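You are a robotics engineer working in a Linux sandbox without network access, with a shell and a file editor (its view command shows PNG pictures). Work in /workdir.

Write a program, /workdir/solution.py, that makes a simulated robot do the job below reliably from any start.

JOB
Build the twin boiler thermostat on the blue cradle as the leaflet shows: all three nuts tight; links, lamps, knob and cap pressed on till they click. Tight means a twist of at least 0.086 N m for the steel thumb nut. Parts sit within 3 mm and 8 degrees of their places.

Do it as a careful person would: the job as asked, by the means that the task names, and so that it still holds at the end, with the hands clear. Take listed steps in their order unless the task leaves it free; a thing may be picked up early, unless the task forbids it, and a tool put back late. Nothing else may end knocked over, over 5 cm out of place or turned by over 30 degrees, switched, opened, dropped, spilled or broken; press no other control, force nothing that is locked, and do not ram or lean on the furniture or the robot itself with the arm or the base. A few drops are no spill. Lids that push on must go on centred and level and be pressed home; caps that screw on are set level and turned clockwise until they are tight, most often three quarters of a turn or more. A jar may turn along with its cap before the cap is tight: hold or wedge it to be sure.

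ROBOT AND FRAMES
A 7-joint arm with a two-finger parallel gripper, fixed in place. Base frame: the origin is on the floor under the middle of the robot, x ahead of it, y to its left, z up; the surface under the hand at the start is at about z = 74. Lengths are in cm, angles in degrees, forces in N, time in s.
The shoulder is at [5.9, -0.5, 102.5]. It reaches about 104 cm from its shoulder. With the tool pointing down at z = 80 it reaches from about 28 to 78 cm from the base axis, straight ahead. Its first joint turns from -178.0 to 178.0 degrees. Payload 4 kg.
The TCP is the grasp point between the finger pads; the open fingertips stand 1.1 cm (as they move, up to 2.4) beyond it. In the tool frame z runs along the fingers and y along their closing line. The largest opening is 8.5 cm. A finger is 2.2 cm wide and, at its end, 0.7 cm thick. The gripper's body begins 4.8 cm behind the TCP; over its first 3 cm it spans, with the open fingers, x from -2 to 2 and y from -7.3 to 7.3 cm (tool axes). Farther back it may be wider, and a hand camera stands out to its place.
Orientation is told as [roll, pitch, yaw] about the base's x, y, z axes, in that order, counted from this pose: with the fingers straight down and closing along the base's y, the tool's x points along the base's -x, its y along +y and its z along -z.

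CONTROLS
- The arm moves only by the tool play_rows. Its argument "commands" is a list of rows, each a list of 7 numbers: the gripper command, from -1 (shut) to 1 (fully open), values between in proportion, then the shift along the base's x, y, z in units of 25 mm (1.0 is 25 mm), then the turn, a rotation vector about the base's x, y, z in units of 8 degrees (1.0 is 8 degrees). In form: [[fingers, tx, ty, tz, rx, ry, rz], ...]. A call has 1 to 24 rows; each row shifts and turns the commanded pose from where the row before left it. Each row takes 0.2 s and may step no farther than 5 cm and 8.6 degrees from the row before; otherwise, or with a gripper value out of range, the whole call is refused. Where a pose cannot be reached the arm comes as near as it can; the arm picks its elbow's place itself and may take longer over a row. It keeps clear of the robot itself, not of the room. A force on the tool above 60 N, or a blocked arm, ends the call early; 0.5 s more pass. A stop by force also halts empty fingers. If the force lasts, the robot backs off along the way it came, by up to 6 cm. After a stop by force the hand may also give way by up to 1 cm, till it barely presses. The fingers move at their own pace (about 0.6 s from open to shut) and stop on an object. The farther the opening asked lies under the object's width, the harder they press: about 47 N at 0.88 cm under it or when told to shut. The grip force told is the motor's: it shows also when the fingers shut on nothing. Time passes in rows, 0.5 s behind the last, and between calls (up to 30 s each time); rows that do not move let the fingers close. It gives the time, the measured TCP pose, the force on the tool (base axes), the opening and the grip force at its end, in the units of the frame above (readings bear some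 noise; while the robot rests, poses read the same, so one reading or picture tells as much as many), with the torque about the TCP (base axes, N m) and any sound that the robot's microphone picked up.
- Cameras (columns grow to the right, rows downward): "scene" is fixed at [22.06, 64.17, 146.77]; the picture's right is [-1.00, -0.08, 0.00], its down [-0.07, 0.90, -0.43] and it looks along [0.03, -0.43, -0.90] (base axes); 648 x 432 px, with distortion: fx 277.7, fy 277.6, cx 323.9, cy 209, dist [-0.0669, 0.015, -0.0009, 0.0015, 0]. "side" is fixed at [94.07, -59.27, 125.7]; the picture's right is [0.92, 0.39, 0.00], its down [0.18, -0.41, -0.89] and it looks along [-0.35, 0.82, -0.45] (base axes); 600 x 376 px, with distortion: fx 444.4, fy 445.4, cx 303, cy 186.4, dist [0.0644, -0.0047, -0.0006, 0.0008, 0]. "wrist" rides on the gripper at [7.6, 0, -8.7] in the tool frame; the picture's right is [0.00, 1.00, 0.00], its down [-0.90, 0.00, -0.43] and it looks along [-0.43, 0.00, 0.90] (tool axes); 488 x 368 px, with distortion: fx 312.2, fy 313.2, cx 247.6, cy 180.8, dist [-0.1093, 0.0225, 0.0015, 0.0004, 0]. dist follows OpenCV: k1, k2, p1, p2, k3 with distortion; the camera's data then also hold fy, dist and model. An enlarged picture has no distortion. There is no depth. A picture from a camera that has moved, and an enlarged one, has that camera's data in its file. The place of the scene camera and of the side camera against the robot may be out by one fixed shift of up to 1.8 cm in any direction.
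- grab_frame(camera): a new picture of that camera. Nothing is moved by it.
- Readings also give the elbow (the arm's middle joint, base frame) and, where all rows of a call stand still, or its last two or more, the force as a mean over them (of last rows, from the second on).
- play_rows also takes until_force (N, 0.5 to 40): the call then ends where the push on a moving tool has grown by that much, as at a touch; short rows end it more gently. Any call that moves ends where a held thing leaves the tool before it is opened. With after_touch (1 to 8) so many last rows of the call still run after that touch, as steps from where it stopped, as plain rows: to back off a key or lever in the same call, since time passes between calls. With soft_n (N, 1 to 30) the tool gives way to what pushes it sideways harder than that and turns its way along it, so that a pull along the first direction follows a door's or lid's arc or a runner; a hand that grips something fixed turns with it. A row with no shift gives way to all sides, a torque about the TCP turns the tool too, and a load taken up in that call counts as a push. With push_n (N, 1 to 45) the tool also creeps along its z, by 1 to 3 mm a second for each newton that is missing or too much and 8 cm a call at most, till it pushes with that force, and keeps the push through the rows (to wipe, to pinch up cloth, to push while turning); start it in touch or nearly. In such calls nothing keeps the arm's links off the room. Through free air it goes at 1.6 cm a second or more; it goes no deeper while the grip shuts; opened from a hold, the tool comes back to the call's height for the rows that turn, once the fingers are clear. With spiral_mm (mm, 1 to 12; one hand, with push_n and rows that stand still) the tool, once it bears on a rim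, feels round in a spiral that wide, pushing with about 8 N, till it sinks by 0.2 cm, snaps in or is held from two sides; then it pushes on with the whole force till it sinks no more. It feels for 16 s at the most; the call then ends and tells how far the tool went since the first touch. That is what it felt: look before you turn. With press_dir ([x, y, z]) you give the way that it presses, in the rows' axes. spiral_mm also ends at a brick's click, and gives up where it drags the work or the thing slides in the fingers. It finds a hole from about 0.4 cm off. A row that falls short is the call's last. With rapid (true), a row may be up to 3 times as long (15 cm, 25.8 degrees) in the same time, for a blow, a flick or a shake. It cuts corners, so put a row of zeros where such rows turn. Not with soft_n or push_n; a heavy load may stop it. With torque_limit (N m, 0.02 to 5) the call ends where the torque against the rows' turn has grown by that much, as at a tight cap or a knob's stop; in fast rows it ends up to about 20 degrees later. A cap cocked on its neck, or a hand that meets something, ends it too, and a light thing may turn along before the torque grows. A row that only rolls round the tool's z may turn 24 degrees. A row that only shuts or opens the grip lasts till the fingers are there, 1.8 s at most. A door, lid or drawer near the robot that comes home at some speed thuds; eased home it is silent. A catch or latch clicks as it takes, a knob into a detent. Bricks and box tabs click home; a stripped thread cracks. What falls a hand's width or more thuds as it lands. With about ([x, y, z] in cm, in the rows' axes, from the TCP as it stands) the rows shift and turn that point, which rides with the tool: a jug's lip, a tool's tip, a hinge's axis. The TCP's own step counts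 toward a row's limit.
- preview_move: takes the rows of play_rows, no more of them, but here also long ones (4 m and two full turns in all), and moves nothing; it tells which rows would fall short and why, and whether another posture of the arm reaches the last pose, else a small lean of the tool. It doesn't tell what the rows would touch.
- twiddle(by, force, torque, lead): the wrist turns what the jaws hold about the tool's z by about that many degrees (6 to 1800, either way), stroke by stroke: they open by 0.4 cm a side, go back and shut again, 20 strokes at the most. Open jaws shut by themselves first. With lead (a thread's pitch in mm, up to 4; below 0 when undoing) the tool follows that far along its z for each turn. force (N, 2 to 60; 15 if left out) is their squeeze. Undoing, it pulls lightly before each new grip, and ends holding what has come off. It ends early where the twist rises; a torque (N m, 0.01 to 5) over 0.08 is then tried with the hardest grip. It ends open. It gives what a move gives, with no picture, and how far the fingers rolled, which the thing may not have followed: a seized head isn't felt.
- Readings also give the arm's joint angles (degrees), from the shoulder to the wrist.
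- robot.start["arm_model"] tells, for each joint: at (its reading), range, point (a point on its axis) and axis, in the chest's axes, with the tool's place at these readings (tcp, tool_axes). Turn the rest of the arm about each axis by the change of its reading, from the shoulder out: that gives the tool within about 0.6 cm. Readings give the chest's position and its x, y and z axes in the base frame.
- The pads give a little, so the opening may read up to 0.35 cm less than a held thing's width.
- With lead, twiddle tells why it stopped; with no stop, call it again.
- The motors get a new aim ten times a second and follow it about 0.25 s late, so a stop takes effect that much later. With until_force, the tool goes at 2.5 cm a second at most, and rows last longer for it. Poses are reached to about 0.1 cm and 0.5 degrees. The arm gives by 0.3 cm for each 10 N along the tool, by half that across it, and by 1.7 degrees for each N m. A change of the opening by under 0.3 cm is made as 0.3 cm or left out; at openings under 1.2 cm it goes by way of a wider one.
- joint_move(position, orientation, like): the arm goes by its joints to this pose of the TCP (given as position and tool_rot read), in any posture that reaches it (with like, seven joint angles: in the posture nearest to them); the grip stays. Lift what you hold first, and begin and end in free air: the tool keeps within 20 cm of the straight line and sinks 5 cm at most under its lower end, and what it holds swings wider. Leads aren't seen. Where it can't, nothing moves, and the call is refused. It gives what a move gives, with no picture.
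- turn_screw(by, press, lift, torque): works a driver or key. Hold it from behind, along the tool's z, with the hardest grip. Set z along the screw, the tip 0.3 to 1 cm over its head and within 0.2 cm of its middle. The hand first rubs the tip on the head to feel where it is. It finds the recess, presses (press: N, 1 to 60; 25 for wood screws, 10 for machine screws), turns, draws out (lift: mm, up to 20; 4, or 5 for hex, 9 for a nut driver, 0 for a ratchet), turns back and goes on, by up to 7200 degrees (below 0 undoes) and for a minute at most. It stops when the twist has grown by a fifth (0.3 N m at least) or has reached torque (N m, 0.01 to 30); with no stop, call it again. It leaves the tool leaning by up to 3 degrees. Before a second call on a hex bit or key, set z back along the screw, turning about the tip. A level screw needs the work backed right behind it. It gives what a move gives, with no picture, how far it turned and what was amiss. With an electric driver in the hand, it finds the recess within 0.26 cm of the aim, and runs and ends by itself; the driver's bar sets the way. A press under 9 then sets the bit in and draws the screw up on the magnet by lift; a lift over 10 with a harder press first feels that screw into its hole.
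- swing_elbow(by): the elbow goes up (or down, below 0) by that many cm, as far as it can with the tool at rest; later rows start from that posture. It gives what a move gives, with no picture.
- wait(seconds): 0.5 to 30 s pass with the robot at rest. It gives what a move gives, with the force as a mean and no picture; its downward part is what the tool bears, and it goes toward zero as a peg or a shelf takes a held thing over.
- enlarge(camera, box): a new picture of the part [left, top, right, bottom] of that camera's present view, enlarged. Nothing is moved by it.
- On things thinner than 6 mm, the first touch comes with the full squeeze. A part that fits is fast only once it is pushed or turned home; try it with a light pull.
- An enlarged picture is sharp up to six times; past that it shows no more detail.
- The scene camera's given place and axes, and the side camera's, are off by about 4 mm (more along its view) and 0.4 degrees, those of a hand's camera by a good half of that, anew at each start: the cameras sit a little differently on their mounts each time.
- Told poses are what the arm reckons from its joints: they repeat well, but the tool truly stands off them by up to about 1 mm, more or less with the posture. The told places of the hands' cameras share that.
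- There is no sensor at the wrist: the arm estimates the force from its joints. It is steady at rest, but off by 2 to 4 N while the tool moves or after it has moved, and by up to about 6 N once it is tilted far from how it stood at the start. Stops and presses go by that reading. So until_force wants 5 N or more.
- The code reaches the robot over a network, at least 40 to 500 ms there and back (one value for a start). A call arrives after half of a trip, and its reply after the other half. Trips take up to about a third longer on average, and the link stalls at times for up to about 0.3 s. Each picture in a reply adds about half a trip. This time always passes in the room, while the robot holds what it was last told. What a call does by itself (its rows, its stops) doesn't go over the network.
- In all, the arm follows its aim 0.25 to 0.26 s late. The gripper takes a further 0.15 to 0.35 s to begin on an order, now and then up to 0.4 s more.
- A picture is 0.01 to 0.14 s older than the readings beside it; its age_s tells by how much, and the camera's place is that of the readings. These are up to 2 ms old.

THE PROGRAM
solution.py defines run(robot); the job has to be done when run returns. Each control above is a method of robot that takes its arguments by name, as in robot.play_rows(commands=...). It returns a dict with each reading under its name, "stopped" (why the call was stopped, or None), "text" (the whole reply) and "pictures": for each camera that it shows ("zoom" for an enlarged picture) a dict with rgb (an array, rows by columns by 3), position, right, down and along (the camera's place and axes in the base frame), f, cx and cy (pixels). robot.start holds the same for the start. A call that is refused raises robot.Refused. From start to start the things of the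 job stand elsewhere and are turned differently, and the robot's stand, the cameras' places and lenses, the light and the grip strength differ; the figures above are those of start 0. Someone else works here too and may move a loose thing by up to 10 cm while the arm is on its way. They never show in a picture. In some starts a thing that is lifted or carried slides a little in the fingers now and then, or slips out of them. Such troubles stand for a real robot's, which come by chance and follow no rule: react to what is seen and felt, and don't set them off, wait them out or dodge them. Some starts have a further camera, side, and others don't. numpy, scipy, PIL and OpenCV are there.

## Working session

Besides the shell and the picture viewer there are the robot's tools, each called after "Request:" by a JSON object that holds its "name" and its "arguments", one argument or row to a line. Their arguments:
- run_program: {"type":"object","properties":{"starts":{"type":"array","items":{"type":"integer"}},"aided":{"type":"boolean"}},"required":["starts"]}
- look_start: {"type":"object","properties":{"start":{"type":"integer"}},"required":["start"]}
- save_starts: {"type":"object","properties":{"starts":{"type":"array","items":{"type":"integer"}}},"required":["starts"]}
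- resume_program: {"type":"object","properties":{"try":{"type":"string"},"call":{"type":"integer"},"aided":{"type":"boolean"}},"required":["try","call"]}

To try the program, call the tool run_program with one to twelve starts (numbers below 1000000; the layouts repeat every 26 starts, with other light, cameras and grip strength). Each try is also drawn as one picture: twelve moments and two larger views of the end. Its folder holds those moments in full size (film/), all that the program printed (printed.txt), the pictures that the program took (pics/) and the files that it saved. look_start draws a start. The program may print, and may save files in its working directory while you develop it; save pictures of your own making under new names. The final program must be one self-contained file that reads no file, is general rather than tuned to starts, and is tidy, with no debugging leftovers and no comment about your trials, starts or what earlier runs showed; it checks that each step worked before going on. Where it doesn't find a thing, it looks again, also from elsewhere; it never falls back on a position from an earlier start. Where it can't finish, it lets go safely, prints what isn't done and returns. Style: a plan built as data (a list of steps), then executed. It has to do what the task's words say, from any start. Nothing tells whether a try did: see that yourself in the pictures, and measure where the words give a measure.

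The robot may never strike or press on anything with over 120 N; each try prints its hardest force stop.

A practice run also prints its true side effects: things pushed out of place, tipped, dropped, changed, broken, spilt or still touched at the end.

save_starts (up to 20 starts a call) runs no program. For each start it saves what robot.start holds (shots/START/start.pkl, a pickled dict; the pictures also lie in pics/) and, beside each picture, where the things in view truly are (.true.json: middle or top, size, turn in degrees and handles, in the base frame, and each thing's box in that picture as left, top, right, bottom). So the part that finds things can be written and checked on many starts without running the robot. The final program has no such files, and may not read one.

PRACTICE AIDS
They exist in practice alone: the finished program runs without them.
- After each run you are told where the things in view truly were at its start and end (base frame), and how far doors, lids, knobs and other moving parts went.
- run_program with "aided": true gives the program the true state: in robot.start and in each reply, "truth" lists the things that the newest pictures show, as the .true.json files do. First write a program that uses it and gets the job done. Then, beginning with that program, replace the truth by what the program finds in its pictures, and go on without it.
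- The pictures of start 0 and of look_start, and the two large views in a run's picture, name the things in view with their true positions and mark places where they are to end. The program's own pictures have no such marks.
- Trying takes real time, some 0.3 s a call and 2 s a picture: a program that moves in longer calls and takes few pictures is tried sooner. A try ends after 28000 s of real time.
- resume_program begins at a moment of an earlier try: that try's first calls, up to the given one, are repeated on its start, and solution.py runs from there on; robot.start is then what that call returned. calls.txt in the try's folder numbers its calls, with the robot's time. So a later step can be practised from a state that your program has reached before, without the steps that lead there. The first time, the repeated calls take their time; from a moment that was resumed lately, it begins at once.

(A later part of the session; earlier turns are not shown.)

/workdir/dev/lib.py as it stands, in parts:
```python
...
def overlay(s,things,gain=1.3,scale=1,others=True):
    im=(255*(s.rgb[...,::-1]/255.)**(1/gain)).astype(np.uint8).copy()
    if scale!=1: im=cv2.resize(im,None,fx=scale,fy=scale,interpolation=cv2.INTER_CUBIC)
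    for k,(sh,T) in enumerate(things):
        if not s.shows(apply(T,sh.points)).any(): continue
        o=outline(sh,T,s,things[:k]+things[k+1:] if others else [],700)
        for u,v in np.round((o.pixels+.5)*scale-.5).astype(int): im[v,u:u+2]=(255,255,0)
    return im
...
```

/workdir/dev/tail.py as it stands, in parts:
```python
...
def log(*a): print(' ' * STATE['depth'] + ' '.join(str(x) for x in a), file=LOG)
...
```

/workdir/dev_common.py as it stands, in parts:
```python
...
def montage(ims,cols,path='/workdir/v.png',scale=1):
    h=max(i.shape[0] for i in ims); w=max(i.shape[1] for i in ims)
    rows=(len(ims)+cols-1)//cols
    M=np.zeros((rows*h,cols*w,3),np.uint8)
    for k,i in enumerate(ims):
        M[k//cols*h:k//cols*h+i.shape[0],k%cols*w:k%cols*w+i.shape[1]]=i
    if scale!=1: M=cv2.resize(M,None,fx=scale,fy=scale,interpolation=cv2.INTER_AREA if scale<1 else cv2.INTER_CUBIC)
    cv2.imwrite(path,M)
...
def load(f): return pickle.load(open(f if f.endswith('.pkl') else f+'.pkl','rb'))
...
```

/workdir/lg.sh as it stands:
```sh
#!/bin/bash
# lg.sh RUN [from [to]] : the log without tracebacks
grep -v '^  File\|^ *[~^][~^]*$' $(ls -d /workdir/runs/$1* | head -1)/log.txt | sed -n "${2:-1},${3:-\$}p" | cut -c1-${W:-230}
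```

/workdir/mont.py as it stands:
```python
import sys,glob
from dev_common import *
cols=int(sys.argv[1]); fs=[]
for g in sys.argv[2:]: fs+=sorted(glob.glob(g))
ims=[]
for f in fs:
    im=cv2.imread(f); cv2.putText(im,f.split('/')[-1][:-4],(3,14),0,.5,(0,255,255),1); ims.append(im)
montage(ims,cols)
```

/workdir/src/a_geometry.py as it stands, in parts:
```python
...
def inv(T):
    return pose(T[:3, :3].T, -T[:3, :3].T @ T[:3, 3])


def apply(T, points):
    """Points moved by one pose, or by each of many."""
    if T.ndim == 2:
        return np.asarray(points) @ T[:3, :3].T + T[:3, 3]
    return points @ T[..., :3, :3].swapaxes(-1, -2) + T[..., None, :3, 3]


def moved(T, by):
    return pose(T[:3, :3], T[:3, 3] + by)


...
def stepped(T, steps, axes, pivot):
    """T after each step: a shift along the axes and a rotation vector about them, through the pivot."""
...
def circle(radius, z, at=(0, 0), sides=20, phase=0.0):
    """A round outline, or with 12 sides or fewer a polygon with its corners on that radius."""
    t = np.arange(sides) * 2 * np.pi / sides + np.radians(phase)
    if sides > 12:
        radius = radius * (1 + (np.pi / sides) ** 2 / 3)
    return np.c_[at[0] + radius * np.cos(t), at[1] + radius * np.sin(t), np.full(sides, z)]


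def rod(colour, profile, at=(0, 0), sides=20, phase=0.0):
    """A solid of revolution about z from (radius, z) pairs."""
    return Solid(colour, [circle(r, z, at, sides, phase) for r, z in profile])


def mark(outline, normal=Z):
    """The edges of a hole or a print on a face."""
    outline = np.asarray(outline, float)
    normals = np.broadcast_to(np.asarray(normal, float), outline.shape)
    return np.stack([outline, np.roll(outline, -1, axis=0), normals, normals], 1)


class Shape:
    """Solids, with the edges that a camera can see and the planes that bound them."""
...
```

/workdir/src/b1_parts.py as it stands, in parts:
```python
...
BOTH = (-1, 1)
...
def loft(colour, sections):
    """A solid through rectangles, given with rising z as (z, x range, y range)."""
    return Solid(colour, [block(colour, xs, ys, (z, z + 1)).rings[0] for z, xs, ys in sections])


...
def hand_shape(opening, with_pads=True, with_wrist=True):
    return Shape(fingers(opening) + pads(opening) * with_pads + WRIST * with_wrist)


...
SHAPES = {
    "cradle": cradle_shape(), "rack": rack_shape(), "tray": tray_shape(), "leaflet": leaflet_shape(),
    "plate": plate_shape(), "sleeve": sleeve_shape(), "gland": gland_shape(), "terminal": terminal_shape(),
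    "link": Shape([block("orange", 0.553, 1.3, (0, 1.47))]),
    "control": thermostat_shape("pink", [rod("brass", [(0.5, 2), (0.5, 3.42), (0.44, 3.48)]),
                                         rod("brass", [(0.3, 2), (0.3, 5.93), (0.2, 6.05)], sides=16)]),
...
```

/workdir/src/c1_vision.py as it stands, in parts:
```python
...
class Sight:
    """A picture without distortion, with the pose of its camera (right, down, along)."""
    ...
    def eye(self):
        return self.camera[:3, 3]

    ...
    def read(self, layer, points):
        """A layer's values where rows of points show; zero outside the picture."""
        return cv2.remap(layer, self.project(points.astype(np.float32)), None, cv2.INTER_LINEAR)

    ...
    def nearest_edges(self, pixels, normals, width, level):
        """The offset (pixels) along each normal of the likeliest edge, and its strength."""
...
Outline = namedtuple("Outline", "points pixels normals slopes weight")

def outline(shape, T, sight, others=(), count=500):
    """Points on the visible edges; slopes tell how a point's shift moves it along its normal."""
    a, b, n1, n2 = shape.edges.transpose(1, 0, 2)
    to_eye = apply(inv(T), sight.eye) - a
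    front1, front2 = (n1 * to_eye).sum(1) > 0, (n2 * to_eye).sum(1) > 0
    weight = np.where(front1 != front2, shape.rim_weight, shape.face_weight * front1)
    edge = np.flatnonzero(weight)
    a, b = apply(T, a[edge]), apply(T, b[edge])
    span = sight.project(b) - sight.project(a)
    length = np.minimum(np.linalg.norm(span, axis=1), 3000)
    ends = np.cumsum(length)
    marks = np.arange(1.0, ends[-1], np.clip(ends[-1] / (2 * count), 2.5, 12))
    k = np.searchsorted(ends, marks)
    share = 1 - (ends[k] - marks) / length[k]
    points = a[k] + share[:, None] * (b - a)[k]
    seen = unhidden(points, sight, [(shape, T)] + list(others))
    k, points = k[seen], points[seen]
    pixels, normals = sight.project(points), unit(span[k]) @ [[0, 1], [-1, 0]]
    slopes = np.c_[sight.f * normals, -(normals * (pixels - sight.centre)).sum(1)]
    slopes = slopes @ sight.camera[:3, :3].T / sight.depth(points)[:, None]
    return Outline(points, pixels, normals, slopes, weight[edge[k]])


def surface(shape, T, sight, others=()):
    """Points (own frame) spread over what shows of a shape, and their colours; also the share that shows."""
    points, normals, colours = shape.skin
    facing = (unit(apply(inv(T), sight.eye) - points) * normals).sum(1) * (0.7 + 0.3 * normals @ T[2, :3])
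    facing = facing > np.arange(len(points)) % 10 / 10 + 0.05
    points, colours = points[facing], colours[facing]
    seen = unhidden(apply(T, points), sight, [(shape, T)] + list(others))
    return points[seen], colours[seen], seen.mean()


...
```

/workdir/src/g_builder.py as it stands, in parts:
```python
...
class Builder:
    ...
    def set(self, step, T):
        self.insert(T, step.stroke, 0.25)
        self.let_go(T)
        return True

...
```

```bash
cd /workdir && f() { W=${W:-190} ./lg.sh $1 | awk "/$2/{p=1} /$3/{p=0} p" | sed 's/ j3 [-0-9]*//'; }; f 018_start6 '^STATE 0' '^STATE 1 ' | grep -v 'find\|> choose' | sed 's/ M \[[^]]*\]//' | head -32; echo; f 018_start6 '> screw' '^STATE' | grep 'torque_l\|= lower\|screw' | cut -c1-150; grep -h 'heard' runs/018_start6/log.txt | sed 's/ M \[[^]]*\]//' | cut -c1-150; grep '#318' runs/018_start2/log.txt | cut -c150-; f 018_start6 '^STATE 16' 'xxx' | grep -v '> choose' | sed 's/ M \[[^]]*\]//' | head -52 | cut -c1-130
```

```text
STATE 0 call 29
> do back plate (45s)
 > carry plate (45s)
  > take plate (45s)
   #30 play 24  t60 [36.79, 36.9, 89.9] F [1.4, -1.6, 0.9] w 6.8 0.1 
   #31 play 7  t62 [23.88, 37.38, 81.31] F [0.5, -1.0, -0.7] w 6.84 0.1 
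   f001 plate q0.86 s0.81 v0.84 [ 0.01  0.13 -0.   -0.06  0.23  0.08]
   f002 plate q0.86 s0.81 v0.84 [-0.   -0.01  0.   -0.    0.   -0.01]
   #33 play 1  t63 [23.97, 37.59, 78.76] F [1.2, -2.0, 0.0] w 6.8 0.1 
   #34 play 5 {'until_force': 9} t65 [23.99, 37.5, 76.23] F [1.7, -2.1, -0.5] w 6.8 0.1 
   #35 play 2  t66 [23.95, 37.48, 76.26] F [1.7, -1.6, -1.0] w 5.79 41.4 
   #36 play 2  t67 [23.97, 37.5, 77.77] F [1.7, 0.4, -3.2] w 5.79 40.9 
  > bring (62s)
   #37 play 14  t71 [46.64, 18.24, 85.44] F [-0.2, -0.3, -2.2] w 5.79 41.0 
   #39 play 8  t74 [57.94, 29.64, 85.43] F [0.2, -1.7, -1.0] w 4.92 0.1 stopped in row 8: the held thing left the tool; the commanded pose is now the measured one
   ! bring the plate slipped out of the fingers
  ! carry the plate slipped out of the fingers
 ! do the plate slipped out of the fingers
> look_round (68s)
 #40 play 13  t77 [53.49, 27.19, 98.83] F [1.4, -0.6, -1.0] w 4.92 0.0 
 #41 play 2  t78 [53.49, 27.2, 98.82] F [1.3, -0.9, -0.9] w 8.51 0.1 
 > take_stock (72s)
  f003 tray q0.75 s0.58 v0.07 [-0.03  0.04 -0.03 -0.27  0.05  0.05]
  f004 rack q0.76 s0.68 v0.16 [-0.07  0.02 -0.02  0.18 -0.02 -0.01]
  f005 hood q0.37 s0.90 v0.14 [ 0.1  -0.01  0.   -0.65 -0.13  0.13]
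  f006 control q0.14 s0.16 v0.97 [-0.12  0.02 -0.02  0.04 -0.01 -0.11]
  f007 sleeve q0.86 s0.84 v0.12 [-0.02  0.11 -0.01  0.05  0.01 -0.  ]
  f008 link q0.00 s0.00 v0.00 [0. 0. 0. 0. 0. 0.]
  f009 link q0.70 s0.77 v1.00 [ 0.03 -0.03  0.03 -0.11  0.11  0.25]
  f010 terminal q0.01 s0.90 v0.18 [ 0.1  -0.04  0.04  0.12 -0.   -0.01]
  f011 terminal q0.63 s0.74 v0.69 [ 0.03 -0.02  0.08  0.02  0.18 -0.06]
> do back plate (74s)

 > screw middle nut (519s)
  = lower 0.58
  #297 play 13 {'torque_limit': 0.12} t542 [52.39, 23.95, 88.02] F [0.8, -1.4, -1.2] M [0.15, 0.13, -0.05] w 1.27 0.1 
  #301 play 13 {'torque_limit': 0.12} t551 [52.37, 23.93, 88.13] F [0.5, -1.1, -0.1] M [0.19, 0.07, -0.07] w 1.27 0.1 
  #305 play 13 {'torque_limit': 0.12} t561 [52.39, 23.96, 88.06] F [0.5, 0.0, -0.6] M [-0.01, 0.15, 0.01] w 1.27 0.1 
  #309 play 13 {'torque_limit': 0.12} t570 [52.39, 23.95, 88.06] F [3.3, -0.5, -0.8] M [0.16, 0.64, 0.04] w 1.27 0.0 
  #313 play 13 {'torque_limit': 0.12} t578 [52.41, 23.94, 88.15] F [0.8, -2.0, -0.3] M [0.1, -0.03, 0.01] w 1.27 0.0 stopped in row 4: the torque grew
 = screw 1.0
 > screw left nut (781s)
  = lower 0.68
  #369 play 13 {'torque_limit': 0.12} t707 [48.31, 27.99, 89.49] F [1.4, -0.6, 0.1] M [0.18, 0.27, -0.09] w 1.56 18.3 
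  #373 play 13 {'torque_limit': 0.12} t715 [48.39, 28.01, 89.51] F [1.4, 0.1, -1.9] M [-0.16, 0.25, 0.05] w 1.6 18.8 stopped in row 5: the torque grew
 = screw 1.0
 > screw right nut (848s)
  = lower 0.43
  #393 play 13 {'torque_limit': 0.12} t754 [56.44, 19.89, 89.37] F [0.2, -1.0, 0.0] M [0.06, 0.25, -0.14] w 1.56 17.7 
  #397 play 13 {'torque_limit': 0.12} t763 [56.42, 19.9, 89.52] F [-2.4, -2.4, -1.1] M [0.23, 0.09, -0.1] w 1.48 19.1 
  #401 play 13 {'torque_limit': 0.12} t772 [56.43, 19.89, 89.49] F [-0.9, -1.9, -1.4] M [0.13, 0.3, 0.06] w 1.48 19.0 
  #405 play 13 {'torque_limit': 0.12} t780 [56.48, 19.96, 89.5] F [1.0, 1.6, -1.0] M [0.05, 0.21, -0.15] w 1.56 18.2 stopped in row 3: the torque grew
 = screw 1.0
  #209 play 3 {'until_force': 40} t359 [57.76, 18.71, 85.75] F [-6.6, -6.1, 30.1] w 2.6 40.7 j3 -32 heard: snap
j3 -18 the tool went since the first touch: [0.02, -0.19, 0.01] stopped in row 3: it sank and bears again, or is held from two sides; the commanded pose is now the measured one
STATE 16 call 408
> do green lamp (927s)
 > carry green lamp (927s)
  > take green lamp (927s)
   #409 play 24  t789 [44.28, 40.17, 91.03] F [0.7, -1.9, -1.5] w 2.6 0.0 
   #410 play 22  t794 [26.18, 52.95, 87.92] F [0.4, -2.0, -1.1] w 2.6 0.0 
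   f116 green lamp q0.43 s0.87 v0.84 [-0.05  0.14  0.17  0.08  0.19  0.18]
   > examine green lamp (933s)
    #412 play 20  t799 [24.43, 48.25, 93.83] F [1.7, -1.5, -0.9] w 2.6 0.0 
    #413 play 2  t801 [24.45, 48.25, 93.84] F [1.7, -1.7, -0.8] w 8.51 0.0 
    find green lamp (np.False_,) [0.56, 0.56] [26.13 53.01 80.67] [0.01 0.02 1.  ]
   #415 play 15  t806 [26.02, 53.08, 87.92] F [0.8, -1.2, 0.4] w 2.43 0.1 
   f117 green lamp q0.69 s0.88 v0.81 [ 0.    0.05  0.16 -0.46 -0.48 -1.14]
   f118 green lamp q0.67 s0.82 v0.82 [-0.05  0.02  0.05 -0.   -0.    0.18]
   #417 play 1  t807 [26.14, 53.01, 85.36] F [3.0, -1.6, -1.0] w 2.43 0.1 
   #418 play 5 {'until_force': 9} t809 [26.09, 53.06, 82.88] F [1.8, -1.5, -1.9] w 2.43 0.0 
   #419 play 2  t810 [26.09, 53.05, 82.89] F [1.5, -1.5, -1.1] w 1.44 40.4 
   #420 play 3  t812 [26.07, 53.12, 85.42] F [1.4, -0.1, -1.1] w 1.44 40.8 
  > bring (944s)
   #421 play 24  t817 [44.84, 33.32, 95.02] F [1.4, -0.9, -0.3] w 1.44 41.0 
   #422 play 4  t819 [46.61, 29.81, 91.98] F [2.4, -2.0, -0.7] w 1.44 40.9 
   f119 hood q0.71 s0.84 v0.40 [-0.01 -0.02  0.03  0.05 -0.01  0.08]
   #424 play 3  t820 [46.62, 29.74, 92.05] F [2.5, -2.3, -1.0] w 1.44 40.7 
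   f120 green lamp q0.31 s0.56 v0.81 [ 0.    0.01 -0.04  0.01 -0.6  -0.1 ]
   f121 green lamp q0.31 s0.64 v0.82 [-0.41 -0.01  0.41  1.85 -6.75  0.68]
   #426 play 2  t822 [46.49, 29.81, 91.32] F [0.8, -2.0, 0.0] w 1.44 40.5 
 > press green lamp (955s)
  > insert (955s)
   > lower (955s)
    #427 play 6 {'until_force': 7} t824 [46.52, 29.81, 90.61] F [-0.1, -1.1, 3.3] w 1.44 40.9 
    #428 play 1 {'until_force': 7} t824 [46.52, 29.81, 90.6] F [-0.8, -2.3, 8.2] w 1.44 40.9 
    #429 play 11 {'until_force': 7} t826 [46.52, 29.79, 90.6] F [0.3, -1.5, 0.6] w 1.44 40.9 stopped in row 5: TOUCH
   = lower 0.62
  #430 play 9 {'until_force': 15} t828 [46.53, 29.81, 90.6] F [0.3, -1.8, 0.4] w 1.44 40.3 stopped in row 6: TOUCH
  #431 play 11 {'until_force': 28} t831 [46.6, 29.86, 90.54] F [-0.3, -1.5, -1.3] w 1.48 41.3 stopped in row 10: TOUCH
  #432 play 13 {'until_force': 40} t834 [46.57, 29.74, 90.52] F [1.1, -2.6, 1.1] w 1.48 41.4 stopped in row 13: TOUCH
  #433 play 2  t836 [46.51, 29.8, 90.47] F [0.0, -0.3, -1.8] w 2.17 0.0 
 = press 0.0
 #434 play 4  t837 [46.51, 29.13, 95.51] F [0.1, -0.6, -1.2] w 2.17 0.1 
 f122 green lamp q0.22 s0.32 v0.85 [-0.07 -0.05 -0.    0.06 -0.36 -0.38]
STATE 17 call 435
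> do red lamp (986s)
 > carry red lamp (986s)
  > take red lamp (986s)
   #436 play 12  t841 [29.26, 50.49, 87.79] F [2.2, -2.1, -0.2] w 2.43 0.1 
   f123 red lamp q0.67 s0.86 v0.88 [-0.06  0.13  0.15  0.19  0.16 -2.28]
   f124 red lamp q0.65 s0.78 v0.88 [ 0.04 -0.03  0.05  0.    0.    0.4 ]
   #438 play 1  t842 [29.33, 50.6, 85.4] F [0.5, -2.5, 0.6] w 2.43 0.0 
   #439 play 5 {'until_force': 9} t844 [29.36, 50.51, 82.79] F [0.1, -0.3, -0.9] w 2.43 0.1 
   #440 play 2  t845 [29.33, 50.51, 82.88] F [0.2, 0.2, -0.3] w 1.48 42.3 
   #441 play 3  t846 [29.36, 50.52, 85.38] F [1.2, -0.3, 0.5] w 1.48 42.1 
  > bring (992s)
```

```bash
cd /workdir && R=runs/018_start6; f() { W=${W:-190} ./lg.sh $1 | awk "/$2/{p=1} /$3/{p=0} p" | sed 's/ j3 [-0-9]*//'; }; f 018_start6 '> do middle nut' '#296' | sed 's/ M \[[^]]*\]//' | cut -c1-130 | tail -22;  python3 mont.py 3 $R/f117.jpg $R/f120.jpg $R/f122.jpg $R/f123.jpg $R/f125.jpg $R/f127.jpg
```

```text
   f087 nut q0.64 s0.67 v1.00 [-0.03 -0.02 -0.05 -0.09  0.08  1.11]
   f088 nut q0.64 s0.66 v1.00 [ 0.02 -0.   -0.   -0.    0.    0.82]
   #281 play 1  t513 [57.35, -3.47, 79.59] F [1.9, -0.3, 0.1] w 2.72 0.1 
   #282 play 5 {'until_force': 9} t514 [57.37, -3.49, 77.16] F [1.8, -0.8, 0.4] w 2.72 0.0 
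   #283 play 2  t516 [57.37, -3.5, 77.15] F [1.5, -0.8, 0.3] w 1.6 40.4 
   #284 play 2  t517 [57.33, -3.42, 78.65] F [0.4, -1.7, -0.6] w 1.6 40.9 
  > bring (511s)
   #285 play 17  t521 [52.49, 24.04, 90.54] F [0.5, -1.2, -1.3] w 1.6 40.1 
   f089 plate q0.71 s0.64 v0.32 [-0.05  0.03  0.05 -0.02  0.   -0.  ]
   #287 play 3  t523 [52.37, 23.98, 90.54] F [0.9, -1.1, -1.7] w 1.6 40.5 
   f090 nut q0.46 s0.54 v1.00 [-0.04  0.    0.04  0.04 -0.53 -0.16]
   f091 nut q0.54 s0.66 v1.00 [-0.21  0.01  0.28 -0.6  -2.16 -3.86]
   #289 play 2  t524 [52.51, 23.94, 89.68] F [0.1, -1.3, -2.1] w 1.6 40.5 
 > screw middle nut (519s)
  > lower (519s)
   #290 play 6 {'until_force': 7} t526 [52.53, 23.99, 89.06] F [0.8, -0.9, 1.8] w 1.6 40.8 
   #291 play 1 {'until_force': 7} t527 [52.54, 23.99, 89.06] F [-0.5, -1.6, 7.0] w 1.6 41.1 
   #292 play 11 {'until_force': 7} t529 [52.57, 24.0, 89.03] F [1.8, -1.0, -2.1] w 1.6 40.9 stopped in row 6: TOUCH
  = lower 0.58
  #293 play 13  t532 [52.27, 23.75, 89.02] F [0.5, -2.6, 5.4] w 1.6 40.0 
  #294 play 2  t534 [52.24, 23.74, 89.01] F [1.3, -1.7, -1.8] w 2.28 0.0 
  #295 play 13  t537 [52.39, 23.93, 87.91] F [0.8, -2.1, -1.8] w 2.28 0.1 
```

View /workdir/v.png

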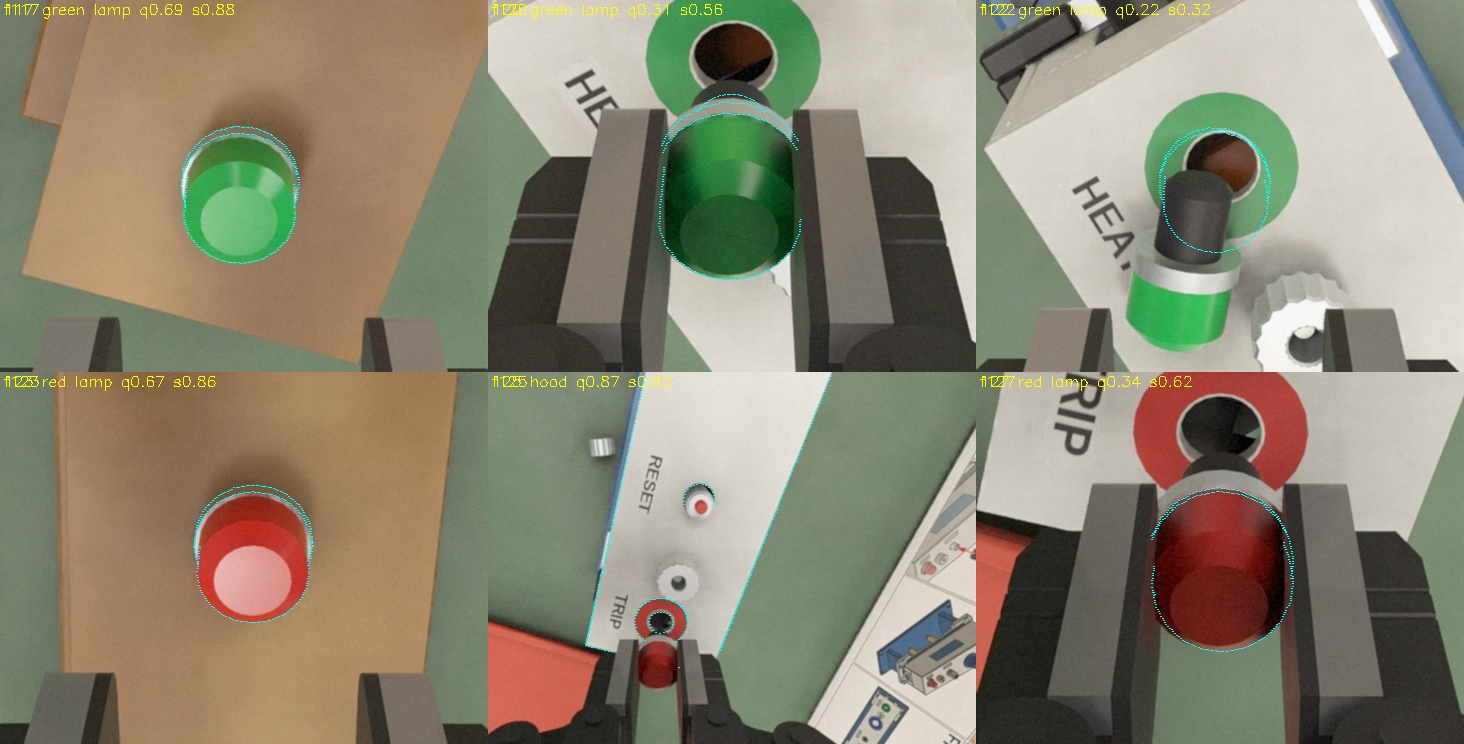

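```bash
cd /workdir && cat dev/ba.py; cat dev/lib.py; grep -h ' f[0-9][0-9][0-9] ' runs/018_start6/log.txt | awk '{n=$2; if (n==p) print prev "\n" $0; p=n; prev=$0}' | grep -v 'plate\|cradle' | sed 's/^ *//' | awk '{print}' | head -0; python3 - <<'EOF'
import re
for r in ('018_start2','018_start6'):
    L=open(f'/workdir/runs/{r}/log.txt').read().split('\n')
    print(r)
    for i,l in enumerate(L):
        if re.search(r'> (set|press|screw|insert)',l) and ' f' in L[i-2][:6] and ' f' in L[i-3][:6]: print(L[i-3].strip(),'|',L[i-2].strip().split(' q')[1])
EOF
```

```text
import sys,glob,pickle,json
from dev_common import load,montage,toolR
exec(open('/workdir/src/a_geometry.py').read()); exec(open('/workdir/src/c_vision.py').read())
def camT(p):
    R=np.array([p['right'],p['down'],p['along']]).T; u,_,v=np.linalg.svd(R); return pose(u@v,p['position'])
def dT(d): return pose(cv2.Rodrigues(np.radians(np.array(d[3:],float)))[0],d[:3])
def overlay(s,things,gain=1.6,others=True):
    im=(255*(s.rgb[...,::-1]/255.)**(1/gain)).astype(np.uint8).copy()
    for sh,T in things:
        o=outline(sh,T,s,[t for t in things if t[0] is not sh] if others else [],700)
        for u,v in np.round(o.pixels).astype(int): im[v,u]=(255,255,0)
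        for u,v in np.round(o.pixels).astype(int): im[v,min(u+1,im.shape[1]-1)]=(255,255,0)
    return im
def bundle(build,P,T,files,eye=None,fix=(),sig=.1,vs=(.04,.04),sched=((2,8),(2,4),(1,5),(1,3),(0,4),(0,3),(0,2),(0,2)),freeeye=False,tsig=(1,1,.05,.1,.1,10),show=None,gain=1.6,cols=4,each=False,quiet=False):
    P=dict(P); names=[k for k in P if k not in fix]; P0=dict(P)
    pics=[load(f) for f in files]; keys=[tuple(p['tcp'])+((i,) if each else ()) for i,p in enumerate(pics)]; ks=sorted(set(keys)); g=[ks.index(k) for k in keys]
    eye=np.zeros(6) if eye is None else np.array(eye,float); V=np.zeros((len(ks),6)); d=np.zeros(6); x=np.zeros(len(names))
    S=[Sight(p,camT(p)) for p in pics]; n=len(names)
    def Tof(d): return moved(spun(T,d[3:],T[:3,3]),d[:3])
    for it,(lv,w) in enumerate(sched):
        sh=build(P); D=np.array([(build({**P,k:P[k]+1e-4}).edges[:,:2]-sh.edges[:,:2])/1e-4 for k in names]).reshape(n,len(sh.edges),2,3)
        rows=[];res=[];wt=[]; Tc=Tof(d)
        for p,s,k in zip(pics,S,g):
            s.camera=camT(p)@dT(eye)@dT(V[k]); o=outline(sh,Tc,s,[],900)
            if len(o.points)<5: continue
            r,st=nearest_peaks(s.profiles(o.pixels,o.normals,2*w+1,lv),w); r=r*2**lv
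            J=np.zeros((len(r),n+12+6*len(ks)))
            if n: J[:,:n]=np.einsum('pij,ij->ip',D[:,o.edge,0]*(1-o.share)[:,None]+D[:,o.edge,1]*o.share[:,None],o.slopes@Tc[:3,:3])
            J[:,n:n+3]=o.slopes; J[:,n+3:n+6]=np.radians(np.cross(o.points-Tc[:3,3],o.slopes))
            Jc=-np.c_[o.slopes@s.camera[:3,:3],np.radians(np.cross(o.points-s.eye,o.slopes))@s.camera[:3,:3]]
            J[:,n+6:n+12]=Jc; J[:,n+12+6*k:n+18+6*k]=Jc
            rows.append(J); res.append(r); wt.append(st**2*o.weight)
        J=np.vstack(rows); r=np.concatenate(res); wt=np.concatenate(wt)
        pri=1/np.r_[np.full(n,sig),tsig,[.25]*3+[.25]*3 if freeeye else [1e-5]*6,np.tile([vs[0]]*3+[vs[1]]*3,len(ks))]**2
        cur=np.r_[x,d,eye if freeeye else np.zeros(6),V.ravel()]; st=np.zeros(len(cur)); c=max(.7,w*2**lv*.35)
        for _ in range(6):
            W=wt/(1+((r-J@st)/c)**2)/c**2*.5; H=(J*W[:,None]).T@J+np.diag(pri); st=np.linalg.solve(H,J.T@(W*r)-pri*cur)
        x+=st[:n]; d+=st[n:n+6]; eye+=st[n+6:n+12]; V+=st[n+12:].reshape(-1,6)
        for k,v in zip(names,x): P[k]=P0[k]+v
    sd=np.sqrt(np.diag(np.linalg.inv(H))); e=np.abs(r-J@st)
    if not quiet: print('med err %.2f inl %.2f'%(np.median(e[wt>.1]),np.mean((e<1)&(wt>.04))),'pose',np.round(Tof(d)[:3,3],2),np.round(d[3:],2),np.round(eye,3) if freeeye else '')
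    if not quiet: print('   ',' '.join('%s=%.3f%s'%(k,P[k],'?' if s>.012 else '') for k,s in zip(names,sd)))
    for p,s,k in zip(pics,S,g): s.camera=camT(p)@dT(eye)@dT(V[k])
    sh=build(P); ims=[overlay(S[i],[(sh,Tof(d))],gain) for i in (show if show is not None else range(len(S)))]
    if ims: montage(ims,cols)
    return P,Tof(d),eye,ims,S
def G(*pats): return [f for p in pats for f in sorted(glob.glob('/workdir/runs/'+p+'.pkl'))]
def place(x,y,z,yaw): return shift(x,y,z)@turn(Z,yaw)
import sys,glob,pickle,json,time,os
sys.path.insert(0,'/workdir')
from dev_common import load,montage,proj,rectify
for _f in sorted(glob.glob('/workdir/src/*.py')): exec(compile(open(_f).read(),_f,'exec'))
np.set_printoptions(precision=2,suppress=True,linewidth=170)
def place(x,y,z,yaw): return shift(x,y,z)@turn(Z,yaw)
def overlay(s,things,gain=1.3,scale=1,others=True):
    im=(255*(s.rgb[...,::-1]/255.)**(1/gain)).astype(np.uint8).copy()
    if scale!=1: im=cv2.resize(im,None,fx=scale,fy=scale,interpolation=cv2.INTER_CUBIC)
    for k,(sh,T) in enumerate(things):
        if not s.shows(apply(T,sh.points)).any(): continue
        o=outline(sh,T,s,things[:k]+things[k+1:] if others else [],700)
        for u,v in np.round((o.pixels+.5)*scale-.5).astype(int): im[v,u:u+2]=(255,255,0)
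    return im
def truth(n):
    th={}
    for f in glob.glob(f'/workdir/shots/{n%26}/pics/*.true.json'):
        for t in json.load(open(f))['things']: th[t['name'],tuple(t['centre'])]=t
    return list(th.values())
NAMES={'back plate':'plate','brass immersion sleeve':'sleeve','control thermostat':'control','safety limiter':'limiter','clamp bar':'bar','terminal block':'terminal','cable gland':'gland','housing hood':'hood','link plug':'link','steel thumb nut':'nut','setting knob':'knob'}
SURVEYS={0:'009_start0',3:'010_start3',**{n:f'011_start{n}' for n in (5,8,9,12,14,17,22,23)}}
def survey(n,tags=('wide',)):
    D=[p for p in load(f'/workdir/runs/{SURVEYS[n]}/survey.pkl') if p['tag'] in tags]
    cast=colour_cast(np.concatenate([p['rgb'] for p in D]))
    E=camera_error([(p,p['tool']) for p in load(f'/workdir/runs/{SURVEYS[n]}/survey.pkl') if p['tag']=='wide'][:4])
    return [Sight(p,camera_pose(p)@E,[(hand_shape(8.5,True,False),p['tool'])],cast) for p in D]
def refs(n): return [Thing(*a) for a in pickle.load(open('/workdir/dev/ref.pkl','rb'))[n]]
018_start2
f005 plate q0.82 s0.84 v0.66 [ 0.02 -0.03 -0.02  0.   -0.17  0.15] | 0.82 s0.83 v0.66 [ 0.02 -0.03 -0.02  0.   -0.2   0.15]
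f011 sleeve q0.70 s0.67 v0.94 [ 0.01 -0.04  0.01  0.41 -0.71 -0.16] | 0.71 s0.67 v0.94 [-0.17 -0.05  0.31  0.52  0.53 -0.34]
f017 sleeve q0.67 s0.77 v0.91 [ 0.   -0.   -0.03  0.16 -0.24  0.33] | 0.67 s0.77 v0.91 [ 0.02 -0.   -0.06  0.18 -0.31  0.35]
f023 gland q0.59 s0.56 v0.91 [-0.05  0.   -0.   -0.07  0.17 -0.62] | 0.60 s0.59 v0.94 [-0.19 -0.01  0.18  0.18 -1.05 -0.51]
f029 gland q0.72 s0.60 v0.93 [-0.04  0.01  0.02  0.02 -0.44 -0.03] | 0.72 s0.62 v0.93 [-0.1   0.02  0.11 -0.46 -0.71 -0.39]
f035 terminal q0.72 s0.76 v0.77 [-0.01  0.    0.01 -0.16  0.27  0.1 ] | 0.72 s0.75 v0.77 [-0.01  0.    0.01 -0.21  0.35  0.08]
f041 terminal q0.44 s0.75 v0.75 [ 0.04 -0.01 -0.02 -0.1   0.4   0.08] | 0.44 s0.75 v0.75 [ 0.04 -0.01 -0.02 -0.09  0.41  0.05]
f048 link q0.37 s0.64 v0.99 [ 0.04 -0.04 -0.04 -0.16  3.07  0.01] | 0.44 s0.88 v0.98 [-0.19  0.02  0.33 -0.62  4.68 -0.36]
f055 link q0.20 s0.78 v1.00 [-0.04 -0.01  0.07  0.08 -0.29  0.03] | 0.22 s0.88 v1.00 [-0.11 -0.03  0.18  0.18  0.4   0.08]
f060 control q0.61 s0.73 v0.80 [-0.   -0.02  0.03  0.4  -0.3   0.48] | 0.61 s0.73 v0.79 [-0.01 -0.02  0.05  0.63  0.03  0.47]
f065 control q0.53 s0.67 v0.81 [ 0.04 -0.03  0.02  0.07 -0.25  0.02] | 0.56 s0.73 v0.82 [-0.36 -0.02  0.42  0.78 -0.21  0.49]
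f071 limiter q0.64 s0.65 v0.87 [-0.05  0.01 -0.02 -0.23  0.19  0.06] | 0.66 s0.68 v0.87 [-0.04  0.01 -0.05 -0.77  0.43 -0.37]
f077 bar q0.46 s0.82 v1.00 [-0.03 -0.02 -0.01  0.   -0.12  0.01] | 0.46 s0.82 v1.00 [-0.03 -0.02 -0.01  0.02 -0.11  0.01]
f083 nut q0.51 s0.57 v1.00 [-0.03 -0.04  0.02  0.05 -0.67 -0.22] | 0.53 s0.57 v1.00 [-0.03 -0.04 -0.03 -1.06  6.44 -0.75]
f091 hood q0.83 s0.88 v0.46 [-0.01 -0.01  0.02 -0.12 -0.18 -0.01] | 0.83 s0.88 v0.46 [-0.01 -0.    0.02 -0.2  -0.18 -0.  ]
f095 hood q0.80 s0.92 v0.46 [ 0.03 -0.03 -0.13 -0.06  0.24  0.19] | 0.80 s0.92 v0.46 [ 0.03 -0.03 -0.15 -0.06  0.12  0.17]
f099 hood q0.83 s0.91 v0.46 [ 0.02  0.   -0.01 -0.03 -0.13 -0.06] | 0.83 s0.91 v0.46 [ 0.02  0.   -0.01 -0.05 -0.14 -0.07]
f103 hood q0.86 s0.90 v0.46 [-0.01  0.02 -0.02  0.02  0.21  0.14] | 0.85 s0.90 v0.46 [-0.01  0.02 -0.02  0.01  0.2   0.14]
018_start6
f016 plate q0.86 s0.87 v0.62 [ 0.   -0.06 -0.03 -0.16  0.21  0.07] | 0.85 s0.88 v0.62 [ 0.   -0.07 -0.04 -0.16  0.14  0.08]
f022 sleeve q0.76 s0.71 v0.94 [ 0.01  0.01  0.02  0.18 -0.54 -0.07] | 0.77 s0.72 v0.94 [-0.06  0.01  0.15  0.15 -0.13  0.32]
f028 sleeve q0.79 s0.73 v0.94 [-0.01  0.02  0.02 -0.83 -0.32 -0.08] | 0.81 s0.77 v0.94 [-0.02  0.02  0.04 -0.94 -0.27 -0.25]
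f034 gland q0.56 s0.52 v0.93 [ 0.03 -0.03  0.02 -0.1   0.02 -0.05] | 0.60 s0.60 v0.94 [-0.15 -0.04  0.29  0.49 -0.68 -0.13]
f040 gland q0.65 s0.53 v0.94 [ 0.03  0.01  0.02  0.11 -0.66 -0.62] | 0.70 s0.61 v0.94 [-0.08 -0.    0.17  0.46 -1.6  -0.45]
f046 terminal q0.78 s0.75 v0.77 [-0.03 -0.01 -0.04 -0.09  0.23  0.03] | 0.78 s0.76 v0.77 [-0.02 -0.01 -0.06 -0.11  0.18  0.02]
f052 terminal q0.82 s0.77 v0.96 [-0.03 -0.02  0.   -0.11  0.17 -0.02] | 0.82 s0.77 v0.96 [-0.03 -0.02  0.01 -0.15  0.2  -0.05]
f059 link q0.55 s0.75 v0.99 [-0.05  0.03  0.01  0.09  0.64  0.06] | 0.60 s0.91 v0.99 [-0.05  0.03 -0.03  0.69  4.54  0.56]
f066 link q0.54 s0.75 v0.99 [ 0.01  0.01  0.02  0.26 -0.23  0.05] | 0.56 s0.77 v0.99 [-0.17  0.    0.28  0.22  4.37  0.17]
f072 control q0.68 s0.61 v0.92 [-0.02 -0.03  0.03 -0.16 -1.16  0.28] | 0.72 s0.71 v0.94 [-0.02 -0.03  0.03  0.16  1.87  0.15]
f078 limiter q0.66 s0.65 v0.83 [-0.11 -0.03 -0.03  0.32  0.19  0.13] | 0.66 s0.66 v0.83 [-0.1  -0.03 -0.06  0.38  0.31  0.14]
f084 bar q0.68 s0.81 v1.00 [ 0.04 -0.02  0.01  0.02 -0.26 -0.03] | 0.68 s0.81 v1.00 [ 0.04 -0.02  0.02  0.1  -0.35 -0.04]
f090 nut q0.46 s0.54 v1.00 [-0.04  0.    0.04  0.04 -0.53 -0.16] | 0.54 s0.66 v1.00 [-0.21  0.01  0.28 -0.6  -2.16 -3.86]
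f097 hood q0.95 s0.95 v0.38 [ 0.04  0.01  0.05  0.14 -0.06 -0.11] | 0.96 s0.95 v0.39 [ 0.04  0.01  0.06  0.22  0.   -0.09]
f101 hood q0.77 s0.63 v0.39 [-0.12 -0.05  0.09 -0.08 -1.71  0.58] | 0.96 s0.96 v0.39 [-0.07  0.01  0.32 -0.1   0.5   0.01]
f107 nut q0.49 s0.55 v1.00 [-0.03  0.03  0.01 -0.21 -1.01 -0.01] | 0.46 s0.41 v1.00 [-1.36  0.03  1.1  -2.45 15.42  0.23]
f113 nut q0.53 s0.55 v1.00 [-0.    0.    0.01  0.08 -1.15 -0.12] | 0.51 s0.46 v1.00 [-1.08 -0.01  0.83 -0.75  5.16 -0.63]
f120 green lamp q0.31 s0.56 v0.81 [ 0.    0.01 -0.04  0.01 -0.6  -0.1 ] | 0.31 s0.64 v0.82 [-0.41 -0.01  0.41  1.85 -6.75  0.68]
```

```bash
cd /workdir && R=runs/018_start6; python3 mont.py 3 $R/f059.jpg $R/f090.jpg $R/f034.jpg $R/f022.jpg $R/f072.jpg runs/018_start2/f050.jpg
```

```text
(no output)
```

View /workdir/v.png

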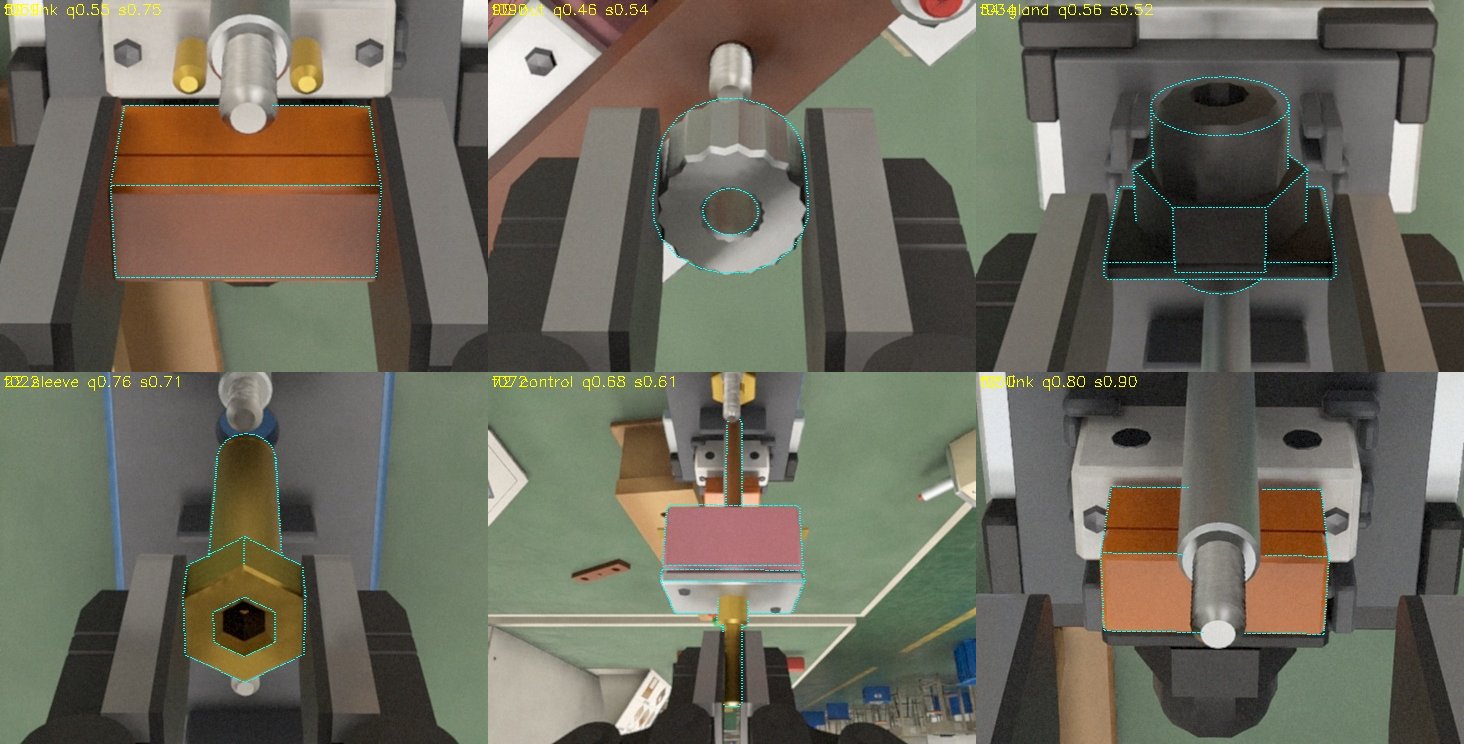

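```bash
cd /workdir && W=250 ./lg.sh 018_start6 | awk '/> screw/{p=1} /^STATE/{p=0} p' | grep '#' | sed -E 's/.*(#[0-9]+) play ([0-9]+) (\{[^}]*\})?.*F (\[[^]]*\]) M \[[^,]*, [^,]*, ([^]]*)\] w ([0-9.]+) ([0-9.]+) j3 ([-0-9]+) ?(stopped in row [0-9]+)?.*/\1 n\2 Mz \5 w\6 j\8 \9;/' | paste -sd' ' | fold -w 200
```

```text
#290 n6 Mz -0.05 w1.6 j19 ; #291 n1 Mz -0.05 w1.6 j19 ; #292 n11 Mz 0.0 w1.6 j18 stopped in row 6; #293 n13 Mz -0.03 w1.6 j45 ; #294 n2 Mz 0.06 w2.28 j45 ; #295 n13 Mz -0.15 w2.28 j17 ; #296 n2 Mz 0.0
2 w1.27 j17 ; #297 n13 Mz -0.05 w1.27 j45 ; #298 n2 Mz -0.16 w2.28 j45 ; #299 n13 Mz 0.03 w2.28 j17 ; #300 n2 Mz 0.03 w1.27 j17 ; #301 n13 Mz -0.07 w1.27 j44 ; #302 n2 Mz -0.07 w2.28 j44 ; #303 n13 Mz
 -0.02 w2.28 j17 ; #304 n2 Mz -0.01 w1.27 j17 ; #305 n13 Mz 0.01 w1.27 j44 ; #306 n2 Mz 0.02 w2.28 j44 ; #307 n13 Mz 0.12 w2.28 j17 ; #308 n2 Mz 0.09 w1.27 j17 ; #309 n13 Mz 0.04 w1.27 j44 ; #310 n2 M
z -0.01 w2.28 j44 ; #311 n13 Mz -0.14 w2.28 j17 ; #312 n2 Mz -0.04 w1.27 j17 ; #313 n13 Mz 0.01 w1.27 j23 stopped in row 4; #314 n2 Mz 0.01 w2.28 j23 ; #315 n4 Mz -0.03 w2.28 j24 ; #363 n6 Mz 0.02 w1.
56 j13 ; #364 n1 Mz -0.01 w1.56 j13 stopped in row 1; #365 n13 Mz 0.02 w1.52 j38 ; #366 n2 Mz -0.08 w2.32 j38 ; #367 n13 Mz -0.02 w2.32 j12 ; #368 n2 Mz -0.02 w1.56 j12 ; #369 n13 Mz -0.09 w1.56 j39 ;
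 #370 n2 Mz -0.04 w2.28 j39 ; #371 n13 Mz -0.07 w2.28 j12 ; #372 n2 Mz -0.03 w1.6 j12 ; #373 n13 Mz 0.05 w1.6 j21 stopped in row 5; #374 n2 Mz 0.01 w2.32 j21 ; #375 n4 Mz -0.1 w2.32 j21 ; #388 n6 Mz -
0.1 w1.6 j16 stopped in row 6; #389 n13 Mz 0.01 w1.6 j40 ; #390 n2 Mz 0.04 w2.28 j40 ; #391 n13 Mz -0.1 w2.28 j13 ; #392 n2 Mz 0.03 w1.56 j13 ; #393 n13 Mz -0.14 w1.56 j39 ; #394 n2 Mz -0.07 w2.24 j39
 ; #395 n13 Mz 0.09 w2.24 j14 ; #396 n2 Mz 0.04 w1.48 j14 ; #397 n13 Mz -0.1 w1.48 j38 ; #398 n2 Mz 0.01 w2.32 j38 ; #399 n13 Mz 0.13 w2.32 j13 ; #400 n2 Mz -0.01 w1.56 j13 ; #401 n13 Mz 0.06 w1.48 j3
9 ; #402 n2 Mz -0.09 w2.32 j39 ; #403 n13 Mz -0.14 w2.32 j14 ; #404 n2 Mz -0.17 w1.56 j14 ; #405 n13 Mz -0.15 w1.56 j16 stopped in row 3; #406 n2 Mz -0.09 w2.28 j16 ; #407 n4 Mz 0.08 w2.28 j16 ;
```

```bash
cd /workdir && cat > dev/dims.py <<'EOF'
from dev.lib import *
import inspect
_src=open('/workdir/src/c1_vision.py').read(); _a=_src.index('def outline('); _b=_src.index('def surface(')
exec(_src[_a:_b].replace('def outline(','def outline2(').replace('return Outline(points, pixels, normals, slopes, weight[edge[k]])','return Outline(points, pixels, normals, slopes, weight[edge[k]]), edge[k], share[seen]'))
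def sight_of(d): return Sight(d,d['camera'],[(hand_shape(round(d['width'],1),True,False),d['tool'])],d['cast'])
def kept(name,*runs,where=lambda d:True):
    out,seen=[],set()
    for r in runs:
        for f in sorted(glob.glob(f'/workdir/runs/{r}/f*.pkl')):
            d=pickle.load(open(f,'rb')); key=(f[:-8],d['rgb'][::40,::40].tobytes())
            if d['name']==name and key not in seen and where(d): seen.add(key); d['file']=f[14:-4]; out.append(d)
    return out
def refine(build,P,D,fix=(),sig=.1,show=6,cols=3,sigma=(.1,.1,.04,.4,.4,2),start='pose'):
    P=dict(P); P0=dict(P); names=[k for k in P if k not in fix]; n=len(names); S=[sight_of(d) for d in D]
    Ts=[d[start] for d in D]; V=np.zeros((len(D),6)); x=np.zeros(n)
    O=[[(SHAPES[a],b) for a,b in d['others']] for d in D]
    for lv,w in ((1,4),(1,3),(0,4),(0,3),(0,2),(0,2),(0,1.5)):
        sh=build(P); Dv=np.array([(build({**P,k:P[k]+1e-4}).edges[:,:2]-sh.edges[:,:2])/1e-4 for k in names])
        rows=[];res=[];wt=[]
        for i,s in enumerate(S):
            T=stepped(Ts[i],V[i],np.eye(3),apply(Ts[i],sh.middle))[0]; o,e,sr=outline2(sh,T,s,O[i],500)
            if len(o.points)<5: continue
            r,st=s.nearest_edges(o.pixels,o.normals,w,lv); J=np.zeros((len(r),n+6*len(D)))
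            J[:,:n]=np.einsum('pij,ij->ip',Dv[:,e,0]*(1-sr)[:,None]+Dv[:,e,1]*sr[:,None],o.slopes@T[:3,:3])
            J[:,n+6*i:n+6*i+6]=np.c_[o.slopes,np.radians(np.cross(o.points-apply(T,sh.middle),o.slopes))]
            rows.append(J); res.append(r); wt.append(st**2*o.weight*min(1,100/len(r)))
        J=np.vstack(rows); r=np.concatenate(res); wt=np.concatenate(wt); pri=1/np.r_[np.full(n,sig),np.tile(sigma,len(D))]**2
        cur=np.r_[x,V.ravel()]; st=np.zeros(len(cur)); c=max(1,w*2**lv*.45)
        for _ in range(6):
            W=wt/(1+((r-J@st)/c)**2)/c**2; H=(J*W[:,None]).T@J+np.diag(pri); st=np.linalg.solve(H,J.T@(W*r)-pri*cur)
        x+=st[:n]; V+=st[n:].reshape(-1,6)
        for k,v in zip(names,x): P[k]=P0[k]+v
    sd=np.sqrt(np.diag(np.linalg.inv(H))); e=np.abs(r-J@st)
    print(len(D),'pics med %.2f'%np.median(e[wt>.02]),' '.join('%s=%.3f%s'%(k,P[k],'?' if s>.015 else '') for k,s in zip(names,sd)),'dz',V[:,2].round(2))
    sh=build(P)
    return [overlay(S[i],[(sh,stepped(Ts[i],V[i],np.eye(3),apply(Ts[i],sh.middle))[0])],1.5) for i in np.linspace(0,len(D)-1,min(show,len(D))).astype(int)]
EOF
cat > t1.py <<'EOF'
from dev.dims import *
R=('015*','018*'); ims=[]
def link(p): return Shape([loft("orange",[(0,p['x'],p['y']),(p['h']-p['b'],p['x'],p['y']),(p['h'],p['x']-p['b'],p['y']-p['b'])])],[mark([(p['x']*s,-p['y'],p['s']),(p['x']*s,p['y'],p['s'])],s*X)[:1] for s in BOTH])
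ims+=refine(link,dict(x=.553,y=1.3,h=1.5,b=.04,s=.9),kept('link',*R),show=2,start='T')
def nut(p): return Shape([rod("steel",[(p['r'],0),(p['r'],p['h'])])],[mark(circle(p['q'],p['h'],sides=14))])
ims+=refine(nut,dict(r=.78,h=.98,q=.28),kept('nut',*R,where=lambda d:d['T'][2,3]<76 or d['width']<1.7),show=2,start='T')
def lamp(p): return Shape([rod("green",[(p['r'],p['a']),(p['r'],p['b']),(p['t'],p['h'])]),rod("steel",[(p['R'],0),(p['R'],p['a'])]),rod("black",[(p['s']-.08,-p['l']),(p['s'],.08-p['l']),(p['s'],.1)])],[mark(circle(p['t'],p['h']))])
D=kept('green lamp',*R,where=lambda d:d['file'][-3:]!='122')+kept('red lamp',*R)
for d in D: d['T']=moved(d['T'],(80.18-d['T'][2,3])*Z) if d['T'][2,3]<82 else d['T']
ims+=refine(lamp,dict(r=.735,a=.25,b=1.08,t=.5,h=1.4,R=.76,s=.47,l=1.1),D[:6],show=5,start='T')
montage(ims,3)
EOF
python3 t1.py
```

```text
13 pics med 0.29 x=0.537 y=1.302 h=1.522? b=0.018? s=0.913 dz [-0.03 -0.03  0.09  0.01 -0.1   0.03  0.   -0.04  0.07  0.    0.02 -0.05  0.03]
8 pics med 0.79 r=0.764 h=0.920 q=0.288 dz [-0.    0.03 -0.01  0.02 -0.    0.   -0.01  0.  ]Traceback (most recent call last):
  File "/workdir/t1.py", line 8, in <module>
    D=kept('green lamp',*R,where=lambda d:d['file'][-3:]!='122')+kept('red lamp',*R)
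      ~~~~^^^^^^^^^^^^^^^^^^^^^^^^^^^^^^^^^^^^^^^^^^^^^^^^^^^^^^
  File "/workdir/dev/dims.py", line 11, in kept
    if d['name']==name and key not in seen and where(d): seen.add(key); d['file']=f[14:-4]; out.append(d)
                                               ~~~~~^^^
  File "/workdir/t1.py", line 8, in <lambda>
    D=kept('green lamp',*R,where=lambda d:d['file'][-3:]!='122')+kept('red lamp',*R)
                                          ~^^^^^^^^
KeyError: 'file'
```

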